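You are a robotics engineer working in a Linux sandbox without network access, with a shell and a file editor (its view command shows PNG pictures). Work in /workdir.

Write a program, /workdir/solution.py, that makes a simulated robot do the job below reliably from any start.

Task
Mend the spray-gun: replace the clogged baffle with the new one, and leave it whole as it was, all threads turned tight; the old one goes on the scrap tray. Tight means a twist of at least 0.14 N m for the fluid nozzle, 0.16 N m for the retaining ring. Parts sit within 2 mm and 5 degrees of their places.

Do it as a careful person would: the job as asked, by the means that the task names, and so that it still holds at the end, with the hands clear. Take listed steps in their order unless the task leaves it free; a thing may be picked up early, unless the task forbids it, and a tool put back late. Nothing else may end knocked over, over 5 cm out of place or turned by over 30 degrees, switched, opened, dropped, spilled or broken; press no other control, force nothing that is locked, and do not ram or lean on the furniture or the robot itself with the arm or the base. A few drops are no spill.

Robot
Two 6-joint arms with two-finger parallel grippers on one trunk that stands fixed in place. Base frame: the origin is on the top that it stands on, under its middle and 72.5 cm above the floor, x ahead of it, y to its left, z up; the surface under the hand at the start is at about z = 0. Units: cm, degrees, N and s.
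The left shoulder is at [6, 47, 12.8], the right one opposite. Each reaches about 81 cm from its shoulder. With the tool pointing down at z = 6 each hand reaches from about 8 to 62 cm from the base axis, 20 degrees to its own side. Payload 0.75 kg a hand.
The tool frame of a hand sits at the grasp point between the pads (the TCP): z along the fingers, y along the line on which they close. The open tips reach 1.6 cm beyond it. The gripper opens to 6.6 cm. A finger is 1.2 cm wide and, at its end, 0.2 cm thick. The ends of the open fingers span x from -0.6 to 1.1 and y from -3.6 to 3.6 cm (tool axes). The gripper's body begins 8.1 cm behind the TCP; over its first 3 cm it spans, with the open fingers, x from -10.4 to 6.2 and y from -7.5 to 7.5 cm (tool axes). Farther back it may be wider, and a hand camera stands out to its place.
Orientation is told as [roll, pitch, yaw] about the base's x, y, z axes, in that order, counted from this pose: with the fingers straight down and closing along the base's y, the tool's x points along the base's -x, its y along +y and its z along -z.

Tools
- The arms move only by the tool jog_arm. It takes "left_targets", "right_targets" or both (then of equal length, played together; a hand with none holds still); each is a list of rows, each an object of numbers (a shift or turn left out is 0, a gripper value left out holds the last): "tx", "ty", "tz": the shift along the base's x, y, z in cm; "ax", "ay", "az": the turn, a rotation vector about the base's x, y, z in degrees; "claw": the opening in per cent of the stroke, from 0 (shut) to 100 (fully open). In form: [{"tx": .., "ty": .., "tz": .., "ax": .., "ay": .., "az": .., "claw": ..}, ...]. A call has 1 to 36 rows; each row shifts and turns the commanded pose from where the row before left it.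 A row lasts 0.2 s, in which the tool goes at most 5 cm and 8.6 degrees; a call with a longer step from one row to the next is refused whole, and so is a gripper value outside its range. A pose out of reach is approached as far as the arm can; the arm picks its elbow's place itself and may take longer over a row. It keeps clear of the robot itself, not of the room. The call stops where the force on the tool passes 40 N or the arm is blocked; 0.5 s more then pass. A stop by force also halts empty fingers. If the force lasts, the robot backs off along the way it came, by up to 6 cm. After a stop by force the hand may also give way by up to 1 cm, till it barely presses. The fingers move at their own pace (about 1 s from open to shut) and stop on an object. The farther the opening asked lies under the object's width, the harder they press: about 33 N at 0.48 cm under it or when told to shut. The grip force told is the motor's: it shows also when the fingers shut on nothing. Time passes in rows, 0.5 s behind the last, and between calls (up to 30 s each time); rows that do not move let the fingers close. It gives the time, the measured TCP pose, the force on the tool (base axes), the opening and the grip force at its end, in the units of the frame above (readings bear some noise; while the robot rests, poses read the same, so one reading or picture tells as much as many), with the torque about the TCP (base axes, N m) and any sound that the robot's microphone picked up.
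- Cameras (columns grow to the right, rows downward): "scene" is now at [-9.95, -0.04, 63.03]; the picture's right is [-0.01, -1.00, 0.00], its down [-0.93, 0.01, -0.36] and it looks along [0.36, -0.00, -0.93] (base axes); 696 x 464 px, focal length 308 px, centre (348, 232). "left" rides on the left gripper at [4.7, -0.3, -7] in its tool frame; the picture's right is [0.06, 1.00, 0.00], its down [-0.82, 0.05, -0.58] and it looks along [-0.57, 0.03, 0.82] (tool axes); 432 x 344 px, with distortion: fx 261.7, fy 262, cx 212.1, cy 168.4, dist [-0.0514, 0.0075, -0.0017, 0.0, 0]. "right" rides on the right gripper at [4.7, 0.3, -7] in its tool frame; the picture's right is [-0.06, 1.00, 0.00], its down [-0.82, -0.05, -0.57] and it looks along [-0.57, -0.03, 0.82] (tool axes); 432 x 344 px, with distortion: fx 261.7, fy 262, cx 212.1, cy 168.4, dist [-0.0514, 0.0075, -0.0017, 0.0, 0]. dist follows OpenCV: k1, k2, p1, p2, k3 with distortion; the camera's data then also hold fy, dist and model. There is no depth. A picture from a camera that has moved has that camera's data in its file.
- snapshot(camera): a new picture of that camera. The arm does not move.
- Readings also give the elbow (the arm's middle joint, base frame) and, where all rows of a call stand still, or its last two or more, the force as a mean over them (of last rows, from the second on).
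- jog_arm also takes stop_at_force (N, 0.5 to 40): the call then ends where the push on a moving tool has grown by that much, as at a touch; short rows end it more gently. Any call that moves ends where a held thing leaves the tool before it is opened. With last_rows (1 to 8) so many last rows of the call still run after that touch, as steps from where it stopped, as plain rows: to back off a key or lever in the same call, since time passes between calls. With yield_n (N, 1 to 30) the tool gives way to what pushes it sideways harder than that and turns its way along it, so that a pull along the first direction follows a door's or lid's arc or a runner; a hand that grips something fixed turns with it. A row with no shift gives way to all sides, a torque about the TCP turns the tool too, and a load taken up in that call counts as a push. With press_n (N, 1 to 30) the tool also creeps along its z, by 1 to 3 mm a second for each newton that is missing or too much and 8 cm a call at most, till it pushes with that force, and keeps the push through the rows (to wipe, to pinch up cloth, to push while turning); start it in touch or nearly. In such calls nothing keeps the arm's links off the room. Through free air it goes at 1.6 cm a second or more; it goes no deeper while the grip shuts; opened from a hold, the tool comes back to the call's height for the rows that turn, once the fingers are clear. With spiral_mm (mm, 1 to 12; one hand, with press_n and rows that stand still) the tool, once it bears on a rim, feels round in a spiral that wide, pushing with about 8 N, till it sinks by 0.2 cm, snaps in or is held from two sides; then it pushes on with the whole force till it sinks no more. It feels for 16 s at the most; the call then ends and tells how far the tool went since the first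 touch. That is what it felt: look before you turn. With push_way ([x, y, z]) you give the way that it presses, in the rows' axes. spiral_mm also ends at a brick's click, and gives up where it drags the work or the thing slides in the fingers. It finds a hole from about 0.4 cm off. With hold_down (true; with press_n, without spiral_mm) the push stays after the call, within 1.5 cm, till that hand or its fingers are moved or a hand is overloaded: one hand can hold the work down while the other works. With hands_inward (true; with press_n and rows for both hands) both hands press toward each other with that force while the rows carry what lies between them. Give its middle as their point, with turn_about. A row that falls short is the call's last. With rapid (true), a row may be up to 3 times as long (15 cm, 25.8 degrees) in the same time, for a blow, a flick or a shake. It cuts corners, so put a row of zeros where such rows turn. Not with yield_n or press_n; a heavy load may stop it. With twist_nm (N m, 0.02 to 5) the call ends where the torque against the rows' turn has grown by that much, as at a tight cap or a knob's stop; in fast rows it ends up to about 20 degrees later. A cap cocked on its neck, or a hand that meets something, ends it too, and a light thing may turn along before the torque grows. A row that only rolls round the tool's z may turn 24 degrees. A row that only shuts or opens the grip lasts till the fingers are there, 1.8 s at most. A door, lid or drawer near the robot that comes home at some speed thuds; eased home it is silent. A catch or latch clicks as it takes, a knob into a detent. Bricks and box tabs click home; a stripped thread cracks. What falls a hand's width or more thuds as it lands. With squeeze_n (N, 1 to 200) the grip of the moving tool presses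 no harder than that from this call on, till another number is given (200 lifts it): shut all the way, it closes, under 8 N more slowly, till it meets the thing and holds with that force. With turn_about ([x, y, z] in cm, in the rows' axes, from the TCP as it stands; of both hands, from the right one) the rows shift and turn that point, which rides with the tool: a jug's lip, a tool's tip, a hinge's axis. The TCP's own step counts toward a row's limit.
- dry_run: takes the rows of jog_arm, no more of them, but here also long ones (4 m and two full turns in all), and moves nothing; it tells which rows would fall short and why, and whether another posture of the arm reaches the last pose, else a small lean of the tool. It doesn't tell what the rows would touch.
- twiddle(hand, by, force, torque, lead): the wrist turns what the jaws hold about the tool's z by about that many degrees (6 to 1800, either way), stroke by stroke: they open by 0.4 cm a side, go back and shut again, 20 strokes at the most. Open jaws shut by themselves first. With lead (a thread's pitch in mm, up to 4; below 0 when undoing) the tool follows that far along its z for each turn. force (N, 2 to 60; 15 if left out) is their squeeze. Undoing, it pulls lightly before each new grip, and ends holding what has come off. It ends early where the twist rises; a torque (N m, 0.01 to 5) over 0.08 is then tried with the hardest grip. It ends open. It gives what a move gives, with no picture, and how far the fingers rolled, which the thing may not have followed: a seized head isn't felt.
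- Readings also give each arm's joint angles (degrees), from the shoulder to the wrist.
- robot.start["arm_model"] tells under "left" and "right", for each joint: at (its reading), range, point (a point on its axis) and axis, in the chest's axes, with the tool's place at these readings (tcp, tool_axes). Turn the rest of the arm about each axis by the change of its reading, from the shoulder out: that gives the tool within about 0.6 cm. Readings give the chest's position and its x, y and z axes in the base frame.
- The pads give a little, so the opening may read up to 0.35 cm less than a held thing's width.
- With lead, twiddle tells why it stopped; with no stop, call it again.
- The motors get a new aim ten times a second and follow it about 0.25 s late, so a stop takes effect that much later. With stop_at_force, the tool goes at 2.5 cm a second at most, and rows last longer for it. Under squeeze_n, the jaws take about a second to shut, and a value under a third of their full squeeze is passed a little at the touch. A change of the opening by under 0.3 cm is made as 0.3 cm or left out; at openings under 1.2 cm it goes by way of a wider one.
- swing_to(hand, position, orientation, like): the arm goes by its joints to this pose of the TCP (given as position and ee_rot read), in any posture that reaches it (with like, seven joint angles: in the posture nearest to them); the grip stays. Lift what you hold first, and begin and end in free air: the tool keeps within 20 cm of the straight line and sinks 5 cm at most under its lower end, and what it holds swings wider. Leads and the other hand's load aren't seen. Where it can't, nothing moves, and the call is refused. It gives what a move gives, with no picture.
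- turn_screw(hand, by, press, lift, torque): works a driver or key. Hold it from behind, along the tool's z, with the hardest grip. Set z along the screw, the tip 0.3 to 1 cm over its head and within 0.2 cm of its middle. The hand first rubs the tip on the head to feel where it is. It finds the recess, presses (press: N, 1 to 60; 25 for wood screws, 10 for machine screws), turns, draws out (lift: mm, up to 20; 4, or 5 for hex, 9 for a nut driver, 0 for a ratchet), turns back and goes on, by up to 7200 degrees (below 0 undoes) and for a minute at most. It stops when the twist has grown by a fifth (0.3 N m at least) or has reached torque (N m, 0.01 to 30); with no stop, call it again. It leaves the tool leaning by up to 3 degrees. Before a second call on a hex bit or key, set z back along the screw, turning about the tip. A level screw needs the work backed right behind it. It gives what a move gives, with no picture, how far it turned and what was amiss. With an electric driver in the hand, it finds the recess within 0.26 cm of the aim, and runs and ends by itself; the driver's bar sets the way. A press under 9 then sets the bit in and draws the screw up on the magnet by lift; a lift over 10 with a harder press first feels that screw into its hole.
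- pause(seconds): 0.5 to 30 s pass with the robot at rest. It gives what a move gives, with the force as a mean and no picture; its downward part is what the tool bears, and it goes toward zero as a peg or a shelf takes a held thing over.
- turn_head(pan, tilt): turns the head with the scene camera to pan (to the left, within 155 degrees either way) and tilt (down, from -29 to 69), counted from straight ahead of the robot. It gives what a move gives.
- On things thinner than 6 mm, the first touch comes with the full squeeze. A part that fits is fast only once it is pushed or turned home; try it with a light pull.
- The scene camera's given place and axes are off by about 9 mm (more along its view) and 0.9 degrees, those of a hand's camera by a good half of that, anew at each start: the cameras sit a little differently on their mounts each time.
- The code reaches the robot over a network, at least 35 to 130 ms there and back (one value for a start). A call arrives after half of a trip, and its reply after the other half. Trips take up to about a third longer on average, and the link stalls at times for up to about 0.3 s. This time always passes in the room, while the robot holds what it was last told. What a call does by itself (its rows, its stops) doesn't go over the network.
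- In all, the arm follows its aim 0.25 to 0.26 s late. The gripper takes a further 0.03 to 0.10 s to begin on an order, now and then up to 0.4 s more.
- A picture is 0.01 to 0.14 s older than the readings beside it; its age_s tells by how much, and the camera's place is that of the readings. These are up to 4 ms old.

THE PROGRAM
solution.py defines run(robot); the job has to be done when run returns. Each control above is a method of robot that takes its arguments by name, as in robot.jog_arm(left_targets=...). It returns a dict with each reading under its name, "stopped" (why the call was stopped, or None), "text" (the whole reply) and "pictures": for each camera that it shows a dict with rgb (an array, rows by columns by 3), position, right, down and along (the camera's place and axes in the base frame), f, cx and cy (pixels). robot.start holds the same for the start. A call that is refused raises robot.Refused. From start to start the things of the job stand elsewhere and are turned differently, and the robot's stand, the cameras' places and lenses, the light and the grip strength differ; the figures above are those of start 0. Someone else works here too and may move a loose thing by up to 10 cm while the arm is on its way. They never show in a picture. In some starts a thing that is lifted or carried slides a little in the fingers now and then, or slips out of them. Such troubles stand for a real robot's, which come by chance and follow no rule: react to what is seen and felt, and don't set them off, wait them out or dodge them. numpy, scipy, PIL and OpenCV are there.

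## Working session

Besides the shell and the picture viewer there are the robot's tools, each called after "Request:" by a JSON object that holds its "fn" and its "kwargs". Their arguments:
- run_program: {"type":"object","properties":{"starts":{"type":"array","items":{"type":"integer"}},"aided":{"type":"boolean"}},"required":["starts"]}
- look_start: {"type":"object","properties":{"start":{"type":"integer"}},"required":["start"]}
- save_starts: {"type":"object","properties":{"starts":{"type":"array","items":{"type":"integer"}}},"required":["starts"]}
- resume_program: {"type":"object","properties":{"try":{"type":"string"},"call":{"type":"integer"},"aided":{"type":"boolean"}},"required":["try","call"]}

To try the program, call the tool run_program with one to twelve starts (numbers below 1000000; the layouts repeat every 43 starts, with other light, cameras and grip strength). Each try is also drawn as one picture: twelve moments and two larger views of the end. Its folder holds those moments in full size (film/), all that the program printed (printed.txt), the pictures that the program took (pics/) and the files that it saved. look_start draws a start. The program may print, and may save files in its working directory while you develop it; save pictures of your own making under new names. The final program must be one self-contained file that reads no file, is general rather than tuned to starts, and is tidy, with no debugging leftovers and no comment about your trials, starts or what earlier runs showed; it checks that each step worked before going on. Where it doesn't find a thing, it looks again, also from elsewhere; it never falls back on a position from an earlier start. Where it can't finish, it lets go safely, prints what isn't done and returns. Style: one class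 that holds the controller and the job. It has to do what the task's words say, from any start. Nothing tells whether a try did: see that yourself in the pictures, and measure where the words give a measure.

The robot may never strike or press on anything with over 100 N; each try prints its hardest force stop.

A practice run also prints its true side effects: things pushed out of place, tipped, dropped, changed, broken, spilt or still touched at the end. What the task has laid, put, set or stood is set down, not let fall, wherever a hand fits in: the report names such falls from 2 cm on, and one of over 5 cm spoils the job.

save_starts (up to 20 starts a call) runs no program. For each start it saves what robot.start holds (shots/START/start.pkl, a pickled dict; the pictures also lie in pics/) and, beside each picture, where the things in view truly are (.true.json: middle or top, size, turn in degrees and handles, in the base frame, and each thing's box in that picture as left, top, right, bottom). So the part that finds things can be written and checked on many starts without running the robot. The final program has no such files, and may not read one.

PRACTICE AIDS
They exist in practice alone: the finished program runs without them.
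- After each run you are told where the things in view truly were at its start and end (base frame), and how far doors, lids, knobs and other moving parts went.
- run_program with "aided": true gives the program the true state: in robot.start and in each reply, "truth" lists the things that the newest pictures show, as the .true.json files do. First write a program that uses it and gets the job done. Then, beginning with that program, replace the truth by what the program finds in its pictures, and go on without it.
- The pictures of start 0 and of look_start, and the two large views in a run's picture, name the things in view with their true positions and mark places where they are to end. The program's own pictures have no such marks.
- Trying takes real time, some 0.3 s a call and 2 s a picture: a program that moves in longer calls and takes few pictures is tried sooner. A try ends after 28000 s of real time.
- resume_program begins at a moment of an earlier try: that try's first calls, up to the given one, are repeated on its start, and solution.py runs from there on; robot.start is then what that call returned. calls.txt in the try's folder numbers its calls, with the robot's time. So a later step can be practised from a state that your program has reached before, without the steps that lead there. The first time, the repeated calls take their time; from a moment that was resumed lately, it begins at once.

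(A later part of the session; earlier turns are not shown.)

Request:
{"fn": "run_program", "kwargs": {"starts": [32,77,82,44,76,68,120,125], "aided": true}}

```text
start 32: the program ran to its end; ended at 928 s after 661 calls; force stops 0; side effects: none; picture: runs/033_start32/film.png
truly, at the start (base frame, cm): new baffle middle [15.0, 16.2, 0.6], turned -59.0 degrees; air cap middle [17.0, 4.0, 15.3], turned -90.0 degrees; retaining ring middle [17.0, 4.0, 12.7], turned -90.0 degrees; scrap tray middle [10.2, -16.8, 1.4], turned -13.0 degrees; leaflet middle [41.9, -4.6, 13.3], turned -71.0 degrees
truly, at the end (base frame, cm): air cap middle [17.0, 4.0, 15.3], turned -90.0 degrees; fluid nozzle middle [17.0, 4.0, 14.9], turned 109.0 degrees; retaining ring middle [17.0, 4.0, 12.7], turned 88.0 degrees; clogged baffle middle [9.5, -16.7, 1.0], turned -107.0 degrees; scrap tray middle [10.2, -16.8, 1.4], turned -13.0 degrees
The fluid nozzle is tight: the wrist reads 0.33 N m.
The retaining ring is tight: the wrist reads 0.56 N m.
The gun is whole again, and the clogged baffle lies on the scrap tray.
end 661 ['new baffle', 'seal ring', 'fluid nozzle', 'air cap', 'retaining ring'] False True

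start 77: the program ran to its end; ended at 1016 s after 721 calls; force stops 0; side effects: none; picture: runs/033_start77/film.png
truly, at the start (base frame, cm): new baffle middle [33.1, 1.9, 0.6], turned 125.0 degrees; air cap middle [27.0, -6.0, 15.3], turned -90.0 degrees; fluid nozzle middle [27.0, -6.0, 14.8], turned -90.0 degrees; retaining ring middle [27.0, -6.0, 12.7], turned -90.0 degrees; scrap tray middle [9.1, -15.9, 1.4], turned 143.0 degrees; leaflet middle [52.2, -0.3, 13.3], turned -104.0 degrees
truly, at the end (base frame, cm): new baffle middle [27.0, -6.0, 12.4], turned 44.0 degrees; air cap middle [27.0, -6.0, 15.3], turned -90.0 degrees; fluid nozzle middle [27.0, -6.0, 14.9], turned 64.0 degrees; retaining ring middle [27.0, -6.0, 12.7], turned 57.0 degrees; clogged baffle middle [9.1, -16.0, 1.0], turned -109.0 degrees; scrap tray middle [9.1, -15.9, 1.4], turned 143.0 degrees
The fluid nozzle is tight: the wrist reads 0.31 N m.
The retaining ring is tight: the wrist reads 0.57 N m.
The gun is whole again, and the clogged baffle lies on the scrap tray.
end 721 ['new baffle', 'seal ring', 'fluid nozzle', 'air cap', 'retaining ring'] False True

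start 82: the program ran to its end; ended at 1130 s after 754 calls; force stops 0; side effects: none; picture: runs/033_start82/film.png
truly, at the start (base frame, cm): new baffle middle [10.0, 7.8, 0.6], turned -43.0 degrees; air cap middle [17.0, -1.0, 15.3], turned -90.0 degrees; retaining ring middle [17.0, -1.0, 12.7], turned -90.0 degrees; scrap tray middle [4.6, -19.6, 1.4], turned 97.0 degrees; leaflet middle [41.1, -5.4, 13.3], turned -80.0 degrees
truly, at the end (base frame, cm): new baffle middle [17.0, -1.0, 12.4], turned 44.0 degrees; seal ring middle [17.0, -1.1, 13.4], turned -92.0 degrees; air cap middle [17.0, -1.0, 15.3], turned -90.0 degrees; retaining ring middle [17.0, -1.0, 12.7], turned 57.0 degrees; clogged baffle middle [4.3, -19.6, 1.0], turned -110.0 degrees; scrap tray middle [4.6, -19.5, 1.4], turned 97.0 degrees
The fluid nozzle is tight: the wrist reads 0.35 N m.
The retaining ring is tight: the wrist reads 0.55 N m.
The gun is whole again, and the clogged baffle lies on the scrap tray.
end 754 ['new baffle', 'seal ring', 'fluid nozzle', 'air cap', 'retaining ring'] False True

start 44: the program ran to its end; ended at 958 s after 637 calls; force stops 0; side effects: none; picture: runs/033_start44/film.png
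truly, at the start (base frame, cm): new baffle middle [21.4, -4.4, 0.6], turned -42.0 degrees; air cap middle [12.0, 4.0, 15.3], turned -90.0 degrees; retaining ring middle [12.0, 4.0, 12.7], turned -90.0 degrees; scrap tray middle [4.2, -21.0, 1.4], turned -138.0 degrees; leaflet middle [40.6, -0.7, 13.3], turned -85.0 degrees
truly, at the end (base frame, cm): air cap middle [12.0, 4.0, 15.3], turned -89.0 degrees; fluid nozzle middle [12.0, 4.0, 14.8], turned 107.0 degrees; retaining ring middle [12.0, 4.0, 12.7], turned 102.0 degrees; clogged baffle middle [4.1, -21.4, 1.0], turned -108.0 degrees; scrap tray middle [4.2, -21.0, 1.4], turned -138.0 degrees
The fluid nozzle is tight: the wrist reads 0.34 N m.
The retaining ring is tight: the wrist reads 0.76 N m.
The gun is whole again, and the clogged baffle lies on the scrap tray.
end 637 ['new baffle', 'seal ring', 'fluid nozzle', 'air cap', 'retaining ring'] False True

start 76: the program ran to its end; ended at 631 s after 326 calls; force stops 0; side effects: none; picture: runs/033_start76/film.png
truly, at the start (base frame, cm): new baffle middle [1.7, 8.1, 0.6], turned 65.0 degrees; air cap middle [12.0, 9.0, 15.3], turned -90.0 degrees; retaining ring middle [12.0, 9.0, 12.7], turned -90.0 degrees; scrap tray middle [13.6, -21.1, 1.4], turned 96.0 degrees; leaflet middle [49.2, -4.4, 13.3], turned -90.0 degrees
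truly, at the end (base frame, cm): new baffle middle [1.7, 8.1, 0.6], turned 65.0 degrees; seal ring middle [19.8, 24.1, 0.4], turned -90.0 degrees; air cap middle [27.9, 8.6, 1.5], turned -90.0 degrees; fluid nozzle middle [1.9, 20.8, 1.1], turned 113.0 degrees; retaining ring middle [23.7, 16.4, 1.9], turned 106.0 degrees; clogged baffle middle [13.4, -21.4, 1.0], turned -109.0 degrees; scrap tray middle [13.7, -21.0, 1.4], turned 96.0 degrees
Trying again: the arm was stopped: it can't get there.
Trying again: the arm was stopped: it can't get there.
Trying again: the arm was stopped: it can't get there.
Trying again: the fingers met something.
Trying again: the arm was stopped: it can't get there.
Trying again: the arm was stopped: it can't get there.
Trying again: the arm was stopped: it can't get there.
Trying again: the arm was stopped: it can't get there.
Giving up: the fingers met something.
Not done: the new baffle isn't on the gun.
Not done: the seal ring isn't on the gun.
Not done: the fluid nozzle isn't on the gun.
Not done: the air cap isn't on the gun.
Not done: the retaining ring isn't on the gun.
end 326 [] False True

start 68: the program ran to its end; ended at 995 s after 696 calls; force stops 0; side effects: none; picture: runs/033_start68/film.png
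truly, at the start (base frame, cm): new baffle middle [32.5, -3.4, 0.6], turned -141.0 degrees; air cap middle [22.0, 9.0, 15.3], turned -90.0 degrees; retaining ring middle [22.0, 9.0, 12.7], turned -90.0 degrees; scrap tray middle [17.6, -18.1, 1.4], turned -119.0 degrees; leaflet middle [51.9, 22.0, 13.3], turned -75.0 degrees
truly, at the end (base frame, cm): air cap middle [22.0, 9.0, 15.3], turned -91.0 degrees; fluid nozzle middle [22.0, 9.0, 14.8], turned 108.0 degrees; retaining ring middle [22.0, 9.0, 12.7], turned 90.0 degrees; clogged baffle middle [17.3, -18.4, 1.0], turned -108.0 degrees; scrap tray middle [17.6, -18.1, 1.4], turned -119.0 degrees; leaflet middle [51.9, 22.0, 13.3], turned -75.0 degrees
Trying again: the fingers didn't get the clogged baffle.
The fluid nozzle is tight: the wrist reads 0.36 N m.
The retaining ring is tight: the wrist reads 0.45 N m.
The gun is whole again, and the clogged baffle lies on the scrap tray.
end 696 ['new baffle', 'seal ring', 'fluid nozzle', 'air cap', 'retaining ring'] False True

start 120: the program ran to its end; ended at 1045 s after 697 calls; force stops 0; side effects: none; picture: runs/033_start120/film.png
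truly, at the start (base frame, cm): new baffle middle [33.1, 1.9, 0.6], turned 125.0 degrees; air cap middle [27.0, -6.0, 15.3], turned -90.0 degrees; fluid nozzle middle [27.0, -6.0, 14.8], turned -90.0 degrees; retaining ring middle [27.0, -6.0, 12.7], turned -90.0 degrees; scrap tray middle [9.1, -15.9, 1.4], turned 143.0 degrees; leaflet middle [52.2, -0.3, 13.3], turned -104.0 degrees
truly, at the end (base frame, cm): new baffle middle [27.0, -6.0, 12.4], turned 134.0 degrees; seal ring middle [27.0, -6.1, 13.4], turned -92.0 degrees; air cap middle [27.0, -6.1, 15.3], turned -90.0 degrees; retaining ring middle [27.0, -6.0, 12.7], turned 13.0 degrees; clogged baffle middle [9.0, -16.0, 1.0], turned -109.0 degrees; scrap tray middle [9.1, -15.9, 1.4], turned 142.0 degrees
The fluid nozzle is tight: the wrist reads 0.32 N m.
The retaining ring is tight: the wrist reads 0.73 N m.
The gun is whole again, and the clogged baffle lies on the scrap tray.
end 697 ['new baffle', 'seal ring', 'fluid nozzle', 'air cap', 'retaining ring'] False True

start 125: the program ran to its end; ended at 1078 s after 750 calls; force stops 0; side effects: none; picture: runs/033_start125/film.png
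truly, at the start (base frame, cm): new baffle middle [10.0, 7.8, 0.6], turned -43.0 degrees; air cap middle [17.0, -1.0, 15.3], turned -90.0 degrees; retaining ring middle [17.0, -1.0, 12.7], turned -90.0 degrees; scrap tray middle [4.6, -19.6, 1.4], turned 97.0 degrees; leaflet middle [41.1, -5.4, 13.3], turned -80.0 degrees
truly, at the end (base frame, cm): new baffle middle [17.0, -1.0, 12.4], turned -46.0 degrees; seal ring middle [17.0, -1.1, 13.4], turned -93.0 degrees; air cap middle [17.0, -1.0, 15.3], turned -91.0 degrees; retaining ring middle [17.0, -1.0, 12.7], turned 74.0 degrees; clogged baffle middle [4.5, -19.4, 1.0], turned -109.0 degrees; scrap tray middle [4.6, -19.5, 1.4], turned 97.0 degrees
The fluid nozzle is tight: the wrist reads 0.35 N m.
The retaining ring is tight: the wrist reads 0.43 N m.
The gun is whole again, and the clogged baffle lies on the scrap tray.
end 750 ['new baffle', 'seal ring', 'fluid nozzle', 'air cap', 'retaining ring'] False True
```

```bash
cd /workdir; F='File\|\^\^\|self\.\|Traceback\|try:\|raise\|return'; echo == 76; awk '/> fetch new baffle/{f=1} f' runs/033_start76/log.txt | grep -v "$F" | grep -v "locate .* scene\|find_tray\|survey" | cut -c1-260 | head -60; echo == 68; grep -A50 "> take_off_baffle" runs/033_start68/log.txt | grep -v "$F" | cut -c1-230 | head -60; echo == 32; grep -A32 "> take_off_baffle" runs/033_start32/log.txt | grep -v "$F" | cut -c1-230 | head -34
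```

```text
== 76
 269  443.6  > fetch new baffle
 269  443.6    best_grasp new baffle -> (np.float64(45.0), 0) p [ 12.94 -53.15  29.95] zax [-0.35 -0.12] yaw -0.6 F [-3.0, -0.2, -3.9] Tz -0.03 gap 4.8 0.1
 269  443.6    > pick_up new baffle (np.float64(45.0), 0)
 270  451.9      travel [-10.33  -0.64  10.  ] 5.2 -> None p [-10.05  -0.53   9.39] zax [ 0.69 -0.54] yaw 44.8 F [-0.3, -3.1, 1.5] Tz 0.0 gap 5.19 0.2
 271  451.9      locate 48 right new baffle [0.81, 0.81] (array([-10.44,  -0.65,  -0.02]), 19, 0) true [-10.3  -0.9] 0.00 yaw 65.0 tilt 0
 272  454.7  !! ERROR the arm was stopped: it can't get there
RuntimeError: the arm was stopped: it can't get there

 272  454.7  > recover
 272  454.7  > recover
 274  463.2  travel [ 13.46 -53.16  30.  ] -> None p [ 13.1  -53.27  31.23] zax [1.26 0.92] yaw -0.1 F [0.3, 0.7, -3.0] Tz -0.03 gap 5.19 0.0
 275  463.2  > fetch new baffle
 275  463.2    best_grasp new baffle -> (np.float64(45.0), 0) p [ 13.1  -53.27  31.23] zax [1.26 0.92] yaw -0.1 F [0.3, 0.7, -3.0] Tz -0.03 gap 5.19 0.0
 275  463.2    > pick_up new baffle (np.float64(45.0), 0)
 276  471.9      travel [-10.28  -0.5    9.98] 5.2 -> None p [-9.95 -0.45  9.17] zax [ 0.47 -0.59] yaw 44.9 F [1.6, -12.8, -1.6] Tz 0.0 gap 5.19 0.0
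 277  471.9      locate 50 right new baffle [0.82, 0.82] (array([-10.43,  -0.64,  -0.09]), 19, 0) true [-10.3  -0.9] 0.00 yaw 65.0 tilt 0
 278  474.6  !! ERROR the arm was stopped: it can't get there
RuntimeError: the arm was stopped: it can't get there

 278  474.6  > recover
 278  474.6  > recover
 280  483.4  travel [ 13.46 -53.16  30.  ] -> None p [ 13.06 -52.95  31.05] zax [1.52 0.72] yaw 0.5 F [0.6, 0.1, -2.9] Tz -0.02 gap 5.19 0.1
 281  483.4  > fetch new baffle
 281  483.4    best_grasp new baffle -> (np.float64(45.0), 0) p [ 13.06 -52.95  31.05] zax [1.52 0.72] yaw 0.5 F [0.6, 0.1, -2.9] Tz -0.02 gap 5.19 0.1
 281  483.4    > pick_up new baffle (np.float64(45.0), 0)
 282  491.9      travel [-10.28  -0.48   9.91] 5.2 -> None p [-10.06  -0.85  10.86] zax [0.15 0.64] yaw 45.2 F [0.6, -9.7, -0.5] Tz -0.03 gap 5.19 0.2
 283  491.9      locate 52 right new baffle [0.84, 0.83] (array([-10.44,  -0.64,  -0.07]), 20, 0) true [-10.3  -0.9] 0.00 yaw 65.0 tilt 0
 284  494.6  !! ERROR the arm was stopped: it can't get there
RuntimeError: the arm was stopped: it can't get there

 284  494.6  > recover
 284  494.6  > recover
 286  503.1  travel [ 13.46 -53.16  30.  ] -> None p [ 13.13 -53.12  31.07] zax [0.73 0.64] yaw 0.2 F [-3.2, -0.1, -4.1] Tz -0.04 gap 5.19 0.0
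 287  503.1  > fetch new baffle
 287  503.1    best_grasp new baffle -> (np.float64(45.0), 0) p [ 13.13 -53.12  31.07] zax [0.73 0.64] yaw 0.2 F [-3.2, -0.1, -4.1] Tz -0.04 gap 5.19 0.0
 287  503.1    > pick_up new baffle (np.float64(45.0), 0)
 288  513.2      travel [-10.28  -0.49   9.93] 5.2 -> None p [-10.11  -0.5   10.24] zax [0.79 0.24] yaw 45.0 F [-0.5, 8.4, 1.5] Tz -0.01 gap 5.19 0.0
 289  513.2      locate 54 right new baffle [0.82, 0.82] (array([-10.45,  -0.65,   0.03]), 20, 0) true [-10.3  -0.9] 0.00 yaw 65.0 tilt 0
 291  516.2      locate 55 right new baffle [0.71, 0.7] (array([-10.47,  -0.56,  -0.02]), 19, 0) true [-10.3  -0.9] 0.00 yaw 65.0 tilt 0
 292  518.2  !! ERROR the fingers met something
RuntimeError: the fingers met something

 292  518.2  > recover
 292  518.2  > recover
 294  527.1  travel [ 13.46 -53.16  30.  ] -> None p [ 13.27 -53.1   31.06] zax [1.14 0.83] yaw -0.0 F [2.0, -0.6, -1.4] Tz 0.01 gap 5.19 0.1
 295  527.1  > fetch new baffle
 295  527.1    best_grasp new baffle -> (np.float64(45.0), 0) p [ 13.27 -53.1   31.06] zax [1.14 0.83] yaw -0.0 F [2.0, -0.6, -1.4] Tz 0.01 gap 5.19 0.1
 295  527.1    > pick_up new baffle (np.float64(45.0), 0)
 296  535.4      travel [-10.32  -0.4    9.98] 5.2 -> None p [-10.1   -0.62   9.34] zax [ 0.34 -0.3 ] yaw 45.0 F [1.8, -11.1, -1.4] Tz -0.03 gap 5.19 0.1
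 297  535.4      locate 57 right new baffle [0.8, 0.8] (array([-10.42,  -0.62,  -0.1 ]), 20, 0) true [-10.3  -0.9] 0.00 yaw 65.0 tilt 0
 298  538.2  !! ERROR the arm was stopped: it can't get there
RuntimeError: the arm was stopped: it can't get there

 298  538.2  > recover
 298  538.2  > recover
 300  547.4  travel [ 13.46 -53.16  30.  ] -> None p [ 12.97 -52.84  31.16] zax [1.2  0.61] yaw 0.3 F [4.4, 0.3, 3.0] Tz -0.02 gap 5.19 0.0
 301  547.4  > fetch new baffle
 301  547.4    best_grasp new baffle -> (np.float64(45.0), 0) p [ 12.97 -52.84  31.16] zax [1.2  0.61] yaw 0.3 F [4.4, 0.3, 3.0] Tz -0.02 gap 5.19 0.0
 301  547.4    > pick_up new baffle (np.float64(45.0), 0)
 302  556.1      travel [-10.26  -0.46   9.9 ] 5.2 -> None p [-9.89 -0.88 10.36] zax [0.36 0.41] yaw 44.9 F [-0.9, 5.4, 2.7] Tz 0.01 gap 5.19 0.0
== 68
 220  361.8  > take_off_baffle
 221  365.8    travel [ 2.99 35.37 30.  ] -> None p [ 2.72 35.2  30.4 ] zax [ 1.05 -0.2 ] yaw 0.4 F [0.4, 0.4, -3.6] Tz 0.0 gap 4.48 0.0
 221  365.8    > calibrate_helper
 221  365.8      > calibrate [((0, 15, 26), -80, 5), ((0, 10, 22), -80, 15)]
 223  369.6        sight 36 True [0.73] change [-0.23  0.01  0.11  0.25 -0.82 -2.3 ] at [ -0.31 -15.31  25.04]
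 225  372.2        sight 37 True [0.74] change [-0.04  0.04 -0.01 -0.02  0.15  0.03] at [-0.1  -9.87 22.05]
 225  372.2      > calibrate [((0, 5, 21), -80, 18)]
 227  374.0        sight 38 True [0.69] change [-0.02  0.11 -0.07 -0.18  0.09  0.04] at [-0.15 -4.94 20.5 ]
 227  374.0    > take_off clogged baffle -80 18
 228  375.9      travel [-0.   -0.01 20.  ] 4.9 -> None p [ 0.   -0.07 19.85] zax [ 2.9  17.18] yaw 80.0 F [-3.9, -13.8, -5.7] Tz 0.03 gap 4.88 0.1
 229  375.9      sight 39 True [0.65] change [-0.05  0.11 -0.14 -0.14  0.04  0.05] at [-0.05  0.04 19.71]
 231  377.7      sight 40 True [0.58] change [ 0.    0.   -0.06 -0.15 -0.   -0.11] at [ 0.01  0.38 15.45]
 232  379.7      sink_to [-0.   -0.01 14.21] -> None p [-0.05 -0.02 14.04] zax [ 3.26 17.24] yaw 79.8 F [4.1, 14.4, 2.5] Tz -0.01 gap 4.88 0.0
 232  379.7      trim True 0 [-0.05 -0.   -0.02 -0.2  -0.14 -0.18]
 234  381.7      take clogged baffle [ 0.   0.  11.8] -> None p [-0.04 -0.01 13.87] zax [ 3.17 17.34] yaw 79.9 F [1.1, 6.6, 0.8] Tz 0.0 gap 3.22 32.8
 234  381.7      > take_deeper
 238  386.1        lower [-0.05 -0.02 13.26] 0.15 -> True p [-0.04 -0.01 13.56] zax [ 3.2  17.63] yaw 79.9 F [0.6, 1.0, 8.6] Tz 0.15 gap 3.55 0.6
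 254  405.1        let_go  -> None p [-0.07 -0.16 13.28] zax [ 3.18 17.44] yaw 79.9 F [-0.7, -2.0, -0.3] Tz 0.01 gap 5.07 0.0
 254  405.1  !! ERROR the fingers didn't get the clogged baffle
RuntimeError: the fingers didn't get the clogged baffle

--
 255  407.7  > take_off_baffle
 255  407.7    > calibrate_helper
 255  407.7      > calibrate [((0, 15, 26), -80, 5), ((0, 10, 22), -80, 15)]
 257  410.1        sight 41 True [0.73] change [-0.01 -0.14  0.2   0.25 -0.15  0.16] at [  0.29 -14.86  26.78]
 259  412.4        sight 42 True [0.76] change [ 0.   -0.05 -0.02  0.07  0.05 -0.1 ] at [ -0.13 -10.08  22.21]
 259  412.4      > calibrate [((0, 5, 21), -80, 18)]
 261  414.2        sight 43 True [0.68] change [ 0.01  0.07 -0.04 -0.13  0.09  0.  ] at [-0.2  -4.99 20.54]
 261  414.2    > take_off clogged baffle -80 18
 262  416.1      travel [-0.   -0.01 20.  ] 4.9 -> None p [ 0.15 -0.13 19.95] zax [ 3.18 17.14] yaw 79.9 F [-4.2, -12.9, -5.2] Tz 0.01 gap 5.07 0.0
 263  416.1      sight 44 True [0.62] change [-0.02  0.1  -0.09  0.03  0.02  0.03] at [ 0.13 -0.03 19.86]
 265  417.9      sight 45 True [0.55] change [-0.01 -0.01 -0.05 -0.09  0.    0.02] at [ 0.07  0.12 15.72]
 266  420.0      sink_to [-0.   -0.01 14.21] -> None p [-0.07 -0.01 14.1 ] zax [ 2.76 17.23] yaw 80.1 F [5.2, 13.1, 1.4] Tz 0.02 gap 5.07 0.0
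 266  420.0      trim True 0 [-0.06  0.    0.04 -0.23  0.29  0.14]
 268  421.9      take clogged baffle [ 0.   0.  11.8] -> None p [-0.1  -0.06 14.02] zax [ 2.69 17.24] yaw 80.1 F [2.8, 6.2, 1.0] Tz 0.03 gap 3.22 32.6
 271  426.3      hold 46 clogged baffle [0.86, 0.87] in hand [0.39 0.01 2.3 ] ax [-17.87   0.31] gap 3.22 est [-0.04 -0.26 19.19] yaw -0.6 true [-0.1 -0.5] 19.30 yaw -89.0 tilt 0
 271  426.3  > scrap
 271  426.3    > survey
 272  426.3      find_tray True [0.78, 0.78, 0.78, 0.42]
 272  426.3      locate 47 scene new baffle [0.77, 0.73] (array([ 10.42, -12.59,   0.  ]), 44, 0) true [ 10.5 -12.4] 0.00 yaw -141.0 tilt 0
 272  426.3      locate 47 scene retaining ring [0.0] None true [11.8  7.1] 0.00 yaw 105.0 tilt 0
 272  426.3      locate 47 scene air cap [0.73, 0.7, 0.66] (array([-10.05,  11.97,  -0.17]), 1, 0) true [-10.  12.] 0.00 yaw -90.0 tilt 0
 272  426.3      locate 47 scene fluid nozzle [0.0] None true [14.  -0.9] 0.00 yaw 113.0 tilt 0
 272  426.3      locate 47 scene seal ring [0.91] (array([ 8.03, 15.06, -0.04]), 2, 0) true [ 7.9 15. ] 0.00 yaw -90.0 tilt 0
 273  431.5    travel [ -2.15 -22.96  18.  ] -> None p [ -1.97 -22.9   18.59] zax [0.31 0.78] yaw 60.0 F [0.4, 0.8, 3.7] Tz 0.02 gap 3.22 33.0
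 274  431.5    hold 48 clogged baffle [0.77, 0.76] in hand [0.39 0.01 2.3 ] ax [-17.77   0.36] gap 3.22 est [ -2.16 -23.21  16.28] yaw -19.7 true [ -2.1 -23.2] 15.70 yaw -109.0 tilt 16
 274  431.5    find_tray True [0.85, 0.85, 0.85, 0.56]
 275  434.9    travel [ -4.64 -27.49   8.31] -> None p [ -4.71 -27.53   8.9 ] zax [ 8.72 16.44] yaw 60.0 F [2.8, 6.7, -1.0] Tz 0.03 gap 3.22 33.4
 275  434.9    > set_down [ -4.49 -27.19   0.4 ] 60
 276  434.9      hold 49 clogged baffle [0.82, 0.83] in hand [0.37 0.   2.33] ax [-17.51   0.42] gap 3.22 est [ -4.53 -27.16   6.57] yaw -20.0 true [ -4.5 -27.5] 6.60 yaw -109.0 tilt 2
 278  437.9      hold 50 clogged baffle [0.8, 0.8] in hand [0.38 0.   2.32] ax [-17.49   0.47] gap 3.22 est [ -4.65 -27.13   2.76] yaw -19.4 true [ -4.6 -27.4] 2.80 yaw -109.0 tilt 1
 279  439.9      sink_to [ -4.64 -27.5    3.62] -> None p [ -4.56 -27.43   3.69] zax [ 8.1  15.46] yaw 60.2 F [-0.9, 1.7, 3.5] Tz 0.03 gap 3.22 33.3
 286  445.4      lower [ -4.64 -27.5    1.22] -> True p [ -4.58 -27.34   2.6 ] zax [ 8.53 16.09] yaw 60.1 F [-1.6, -0.2, 14.1] Tz -0.09 gap 3.22 32.8
 289  448.0      let_go  -> None p [ -4.94 -27.44   2.78] zax [ 8.31 15.68] yaw 59.8 F [1.7, 1.3, 1.0] Tz -0.02 gap 4.81 0.1
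 291  449.7      locate 51 right clogged baffle [0.6, 0.34] (array([ -4.82, -27.19,   0.16]), -16, 0) true [ -4.7 -27.4] 0.40 yaw -108.0 tilt 0
 292  453.8    travel [  2.99 -52.63  30.  ] -> None p [  2.89 -52.53  29.72] zax [-0.33  0.2 ] yaw -0.1 F [-3.9, -0.3, -6.8] Tz -0.03 gap 4.81 0.1
 292  453.8  > survey
 293  453.8    find_tray True [0.78, 0.78, 0.78, 0.42]
 293  453.8    locate 52 scene new baffle [0.88, 0.86] (array([ 10.42, -12.57,   0.01]), 22, 0) true [ 10.5 -12.4] 0.00 yaw -141.0 tilt 0
== 32
 214  356.3  > take_off_baffle
 215  360.6    travel [ 7.58 39.47 30.  ] -> None p [ 7.34 39.32 29.97] zax [ 0.49 -0.15] yaw -0.1 F [-0.4, -0.9, -5.3] Tz 0.0 gap 4.47 0.0
 215  360.6    > calibrate_helper
 215  360.6      > calibrate [((0, 15, 26), -80, 5), ((0, 10, 22), -80, 15)]
 217  364.1        sight 35 True [0.71] change [ 1.13  0.16  0.82  0.78 -1.07  1.21] at [  1.21 -14.57  26.09]
 219  366.7        sight 36 True [0.69] change [-0.16  0.03 -0.1  -0.28  0.04  0.13] at [ -0.2  -10.23  22.01]
 219  366.7      > calibrate [((0, 5, 21), -80, 10)]
 221  368.5        sight 37 True [0.64] change [ 0.04  0.16 -0.01 -0.2  -0.02 -0.04] at [ 0.13 -5.05 20.44]
 221  368.5    > take_off clogged baffle -80 10
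 222  370.4      travel [ 0.02  0.09 20.  ] 4.9 -> None p [ 0.12  0.04 19.74] zax [1.9  9.35] yaw 80.0 F [-2.4, -10.6, -4.9] Tz 0.0 gap 4.89 0.1
 223  370.4      sight 38 True [0.67] change [ 0.07  0.09 -0.26 -0.07  0.12  0.16] at [ 0.19  0.13 19.49]
 225  372.2      sight 39 True [0.63] change [ 0.02 -0.    0.02 -0.12  0.13  0.02] at [-0.03  0.33 15.94]
 226  374.4      sink_to [ 0.02  0.09 14.12] -> None p [-0.01  0.13 14.13] zax [1.65 9.78] yaw 80.1 F [2.5, 10.5, 5.1] Tz -0.03 gap 4.89 0.1
 227  375.2      trim True 1 [ 0.01  0.02  0.09  0.35 -0.1   0.06]
 233  380.8      trim True 3 [-0.06 -0.07  0.02  0.19  0.13 -0.01]
 235  382.8      take clogged baffle [ 0.    0.   12.05] -> None p [ 0.54 -0.1  14.26] zax [2.07 9.9 ] yaw 79.5 F [4.2, 0.4, -0.1] Tz 0.01 gap 3.22 33.0
 235  382.8      > take_deeper
 238  386.0        lower [ 0.52 -0.09 13.66] 0.15 -> True p [ 0.5  -0.05 14.14] zax [ 2.01 10.01] yaw 79.4 F [1.1, 2.3, 9.0] Tz -0.01 gap 3.51 0.0
 242  389.2        take clogged baffle [ 0.   0.  11.8] -> None p [ 0.58 -0.18 14.29] zax [2.03 9.7 ] yaw 79.5 F [1.2, 3.0, 0.4] Tz -0.01 gap 3.22 32.6
 245  393.6      hold 40 clogged baffle [0.11, 0.33] in hand [0.36 0.   2.46] ax [-9.91 -0.24] gap 3.2 est [ 0.6  -0.17 19.01] yaw -0.2 true [0. 0.] 18.90 yaw -88.0 tilt 1
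 245  393.6  > scrap
 245  393.6    > survey
 246  393.6      find_tray True [0.85, 0.85, 0.49, 0.85]
 246  393.6      locate 41 scene new baffle [0.84, 0.84] (array([-2.17, 12.33, -0.  ]), 22, 0) true [-2.  12.2] 0.00 yaw -59.0 tilt 0
 246  393.6      locate 41 scene retaining ring [0.84] (array([-14.16,  13.22,  -0.16]), 11, 0) true [-13.9  13.2] 0.00 yaw 103.0 tilt 0
 246  393.6      locate 41 scene air cap [0.73, 0.65, 0.64] (array([ 5.69, 19.93, -0.03]), -1, 0) true [ 6. 20.] 0.00 yaw -90.0 tilt 0
 246  393.6      locate 41 scene fluid nozzle [0.73] (array([-26.21,  12.32,  -0.17]), 12, 0) true [-25.8  12.4] 0.00 yaw 112.0 tilt 0
 246  393.6      locate 41 scene seal ring [0.88] (array([11.89, 26.12, -0.  ]), 4, 0) true [12.1 25.8] 0.00 yaw -89.0 tilt 0
 247  398.4    travel [ -4.3  -16.59  18.  ] -> None p [ -4.35 -16.6   18.3 ] zax [0.21 0.61] yaw 59.9 F [-0.7, 2.4, 3.6] Tz 0.02 gap 3.2 33.6
 248  398.4    hold 42 clogged baffle [0.13, 0.15] in hand [0.36 0.   2.46] ax [-9.91 -0.24] gap 3.2 est [ -4.53 -16.89  15.83] yaw -19.5 true [ -5.3 -16.5] 15.50 yaw -107.0 tilt 9
 248  398.4    find_tray True [0.87, 0.87, 0.41, 0.87]
 249  402.1    travel [ -6.52 -20.88   8.49] -> None p [ -6.52 -20.73   8.9 ] zax [4.89 9.04] yaw 60.7 F [0.7, 0.8, 3.9] Tz 0.0 gap 3.2 33.3
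 249  402.1    > set_down [ -6.48 -20.82   0.4 ] 60
```

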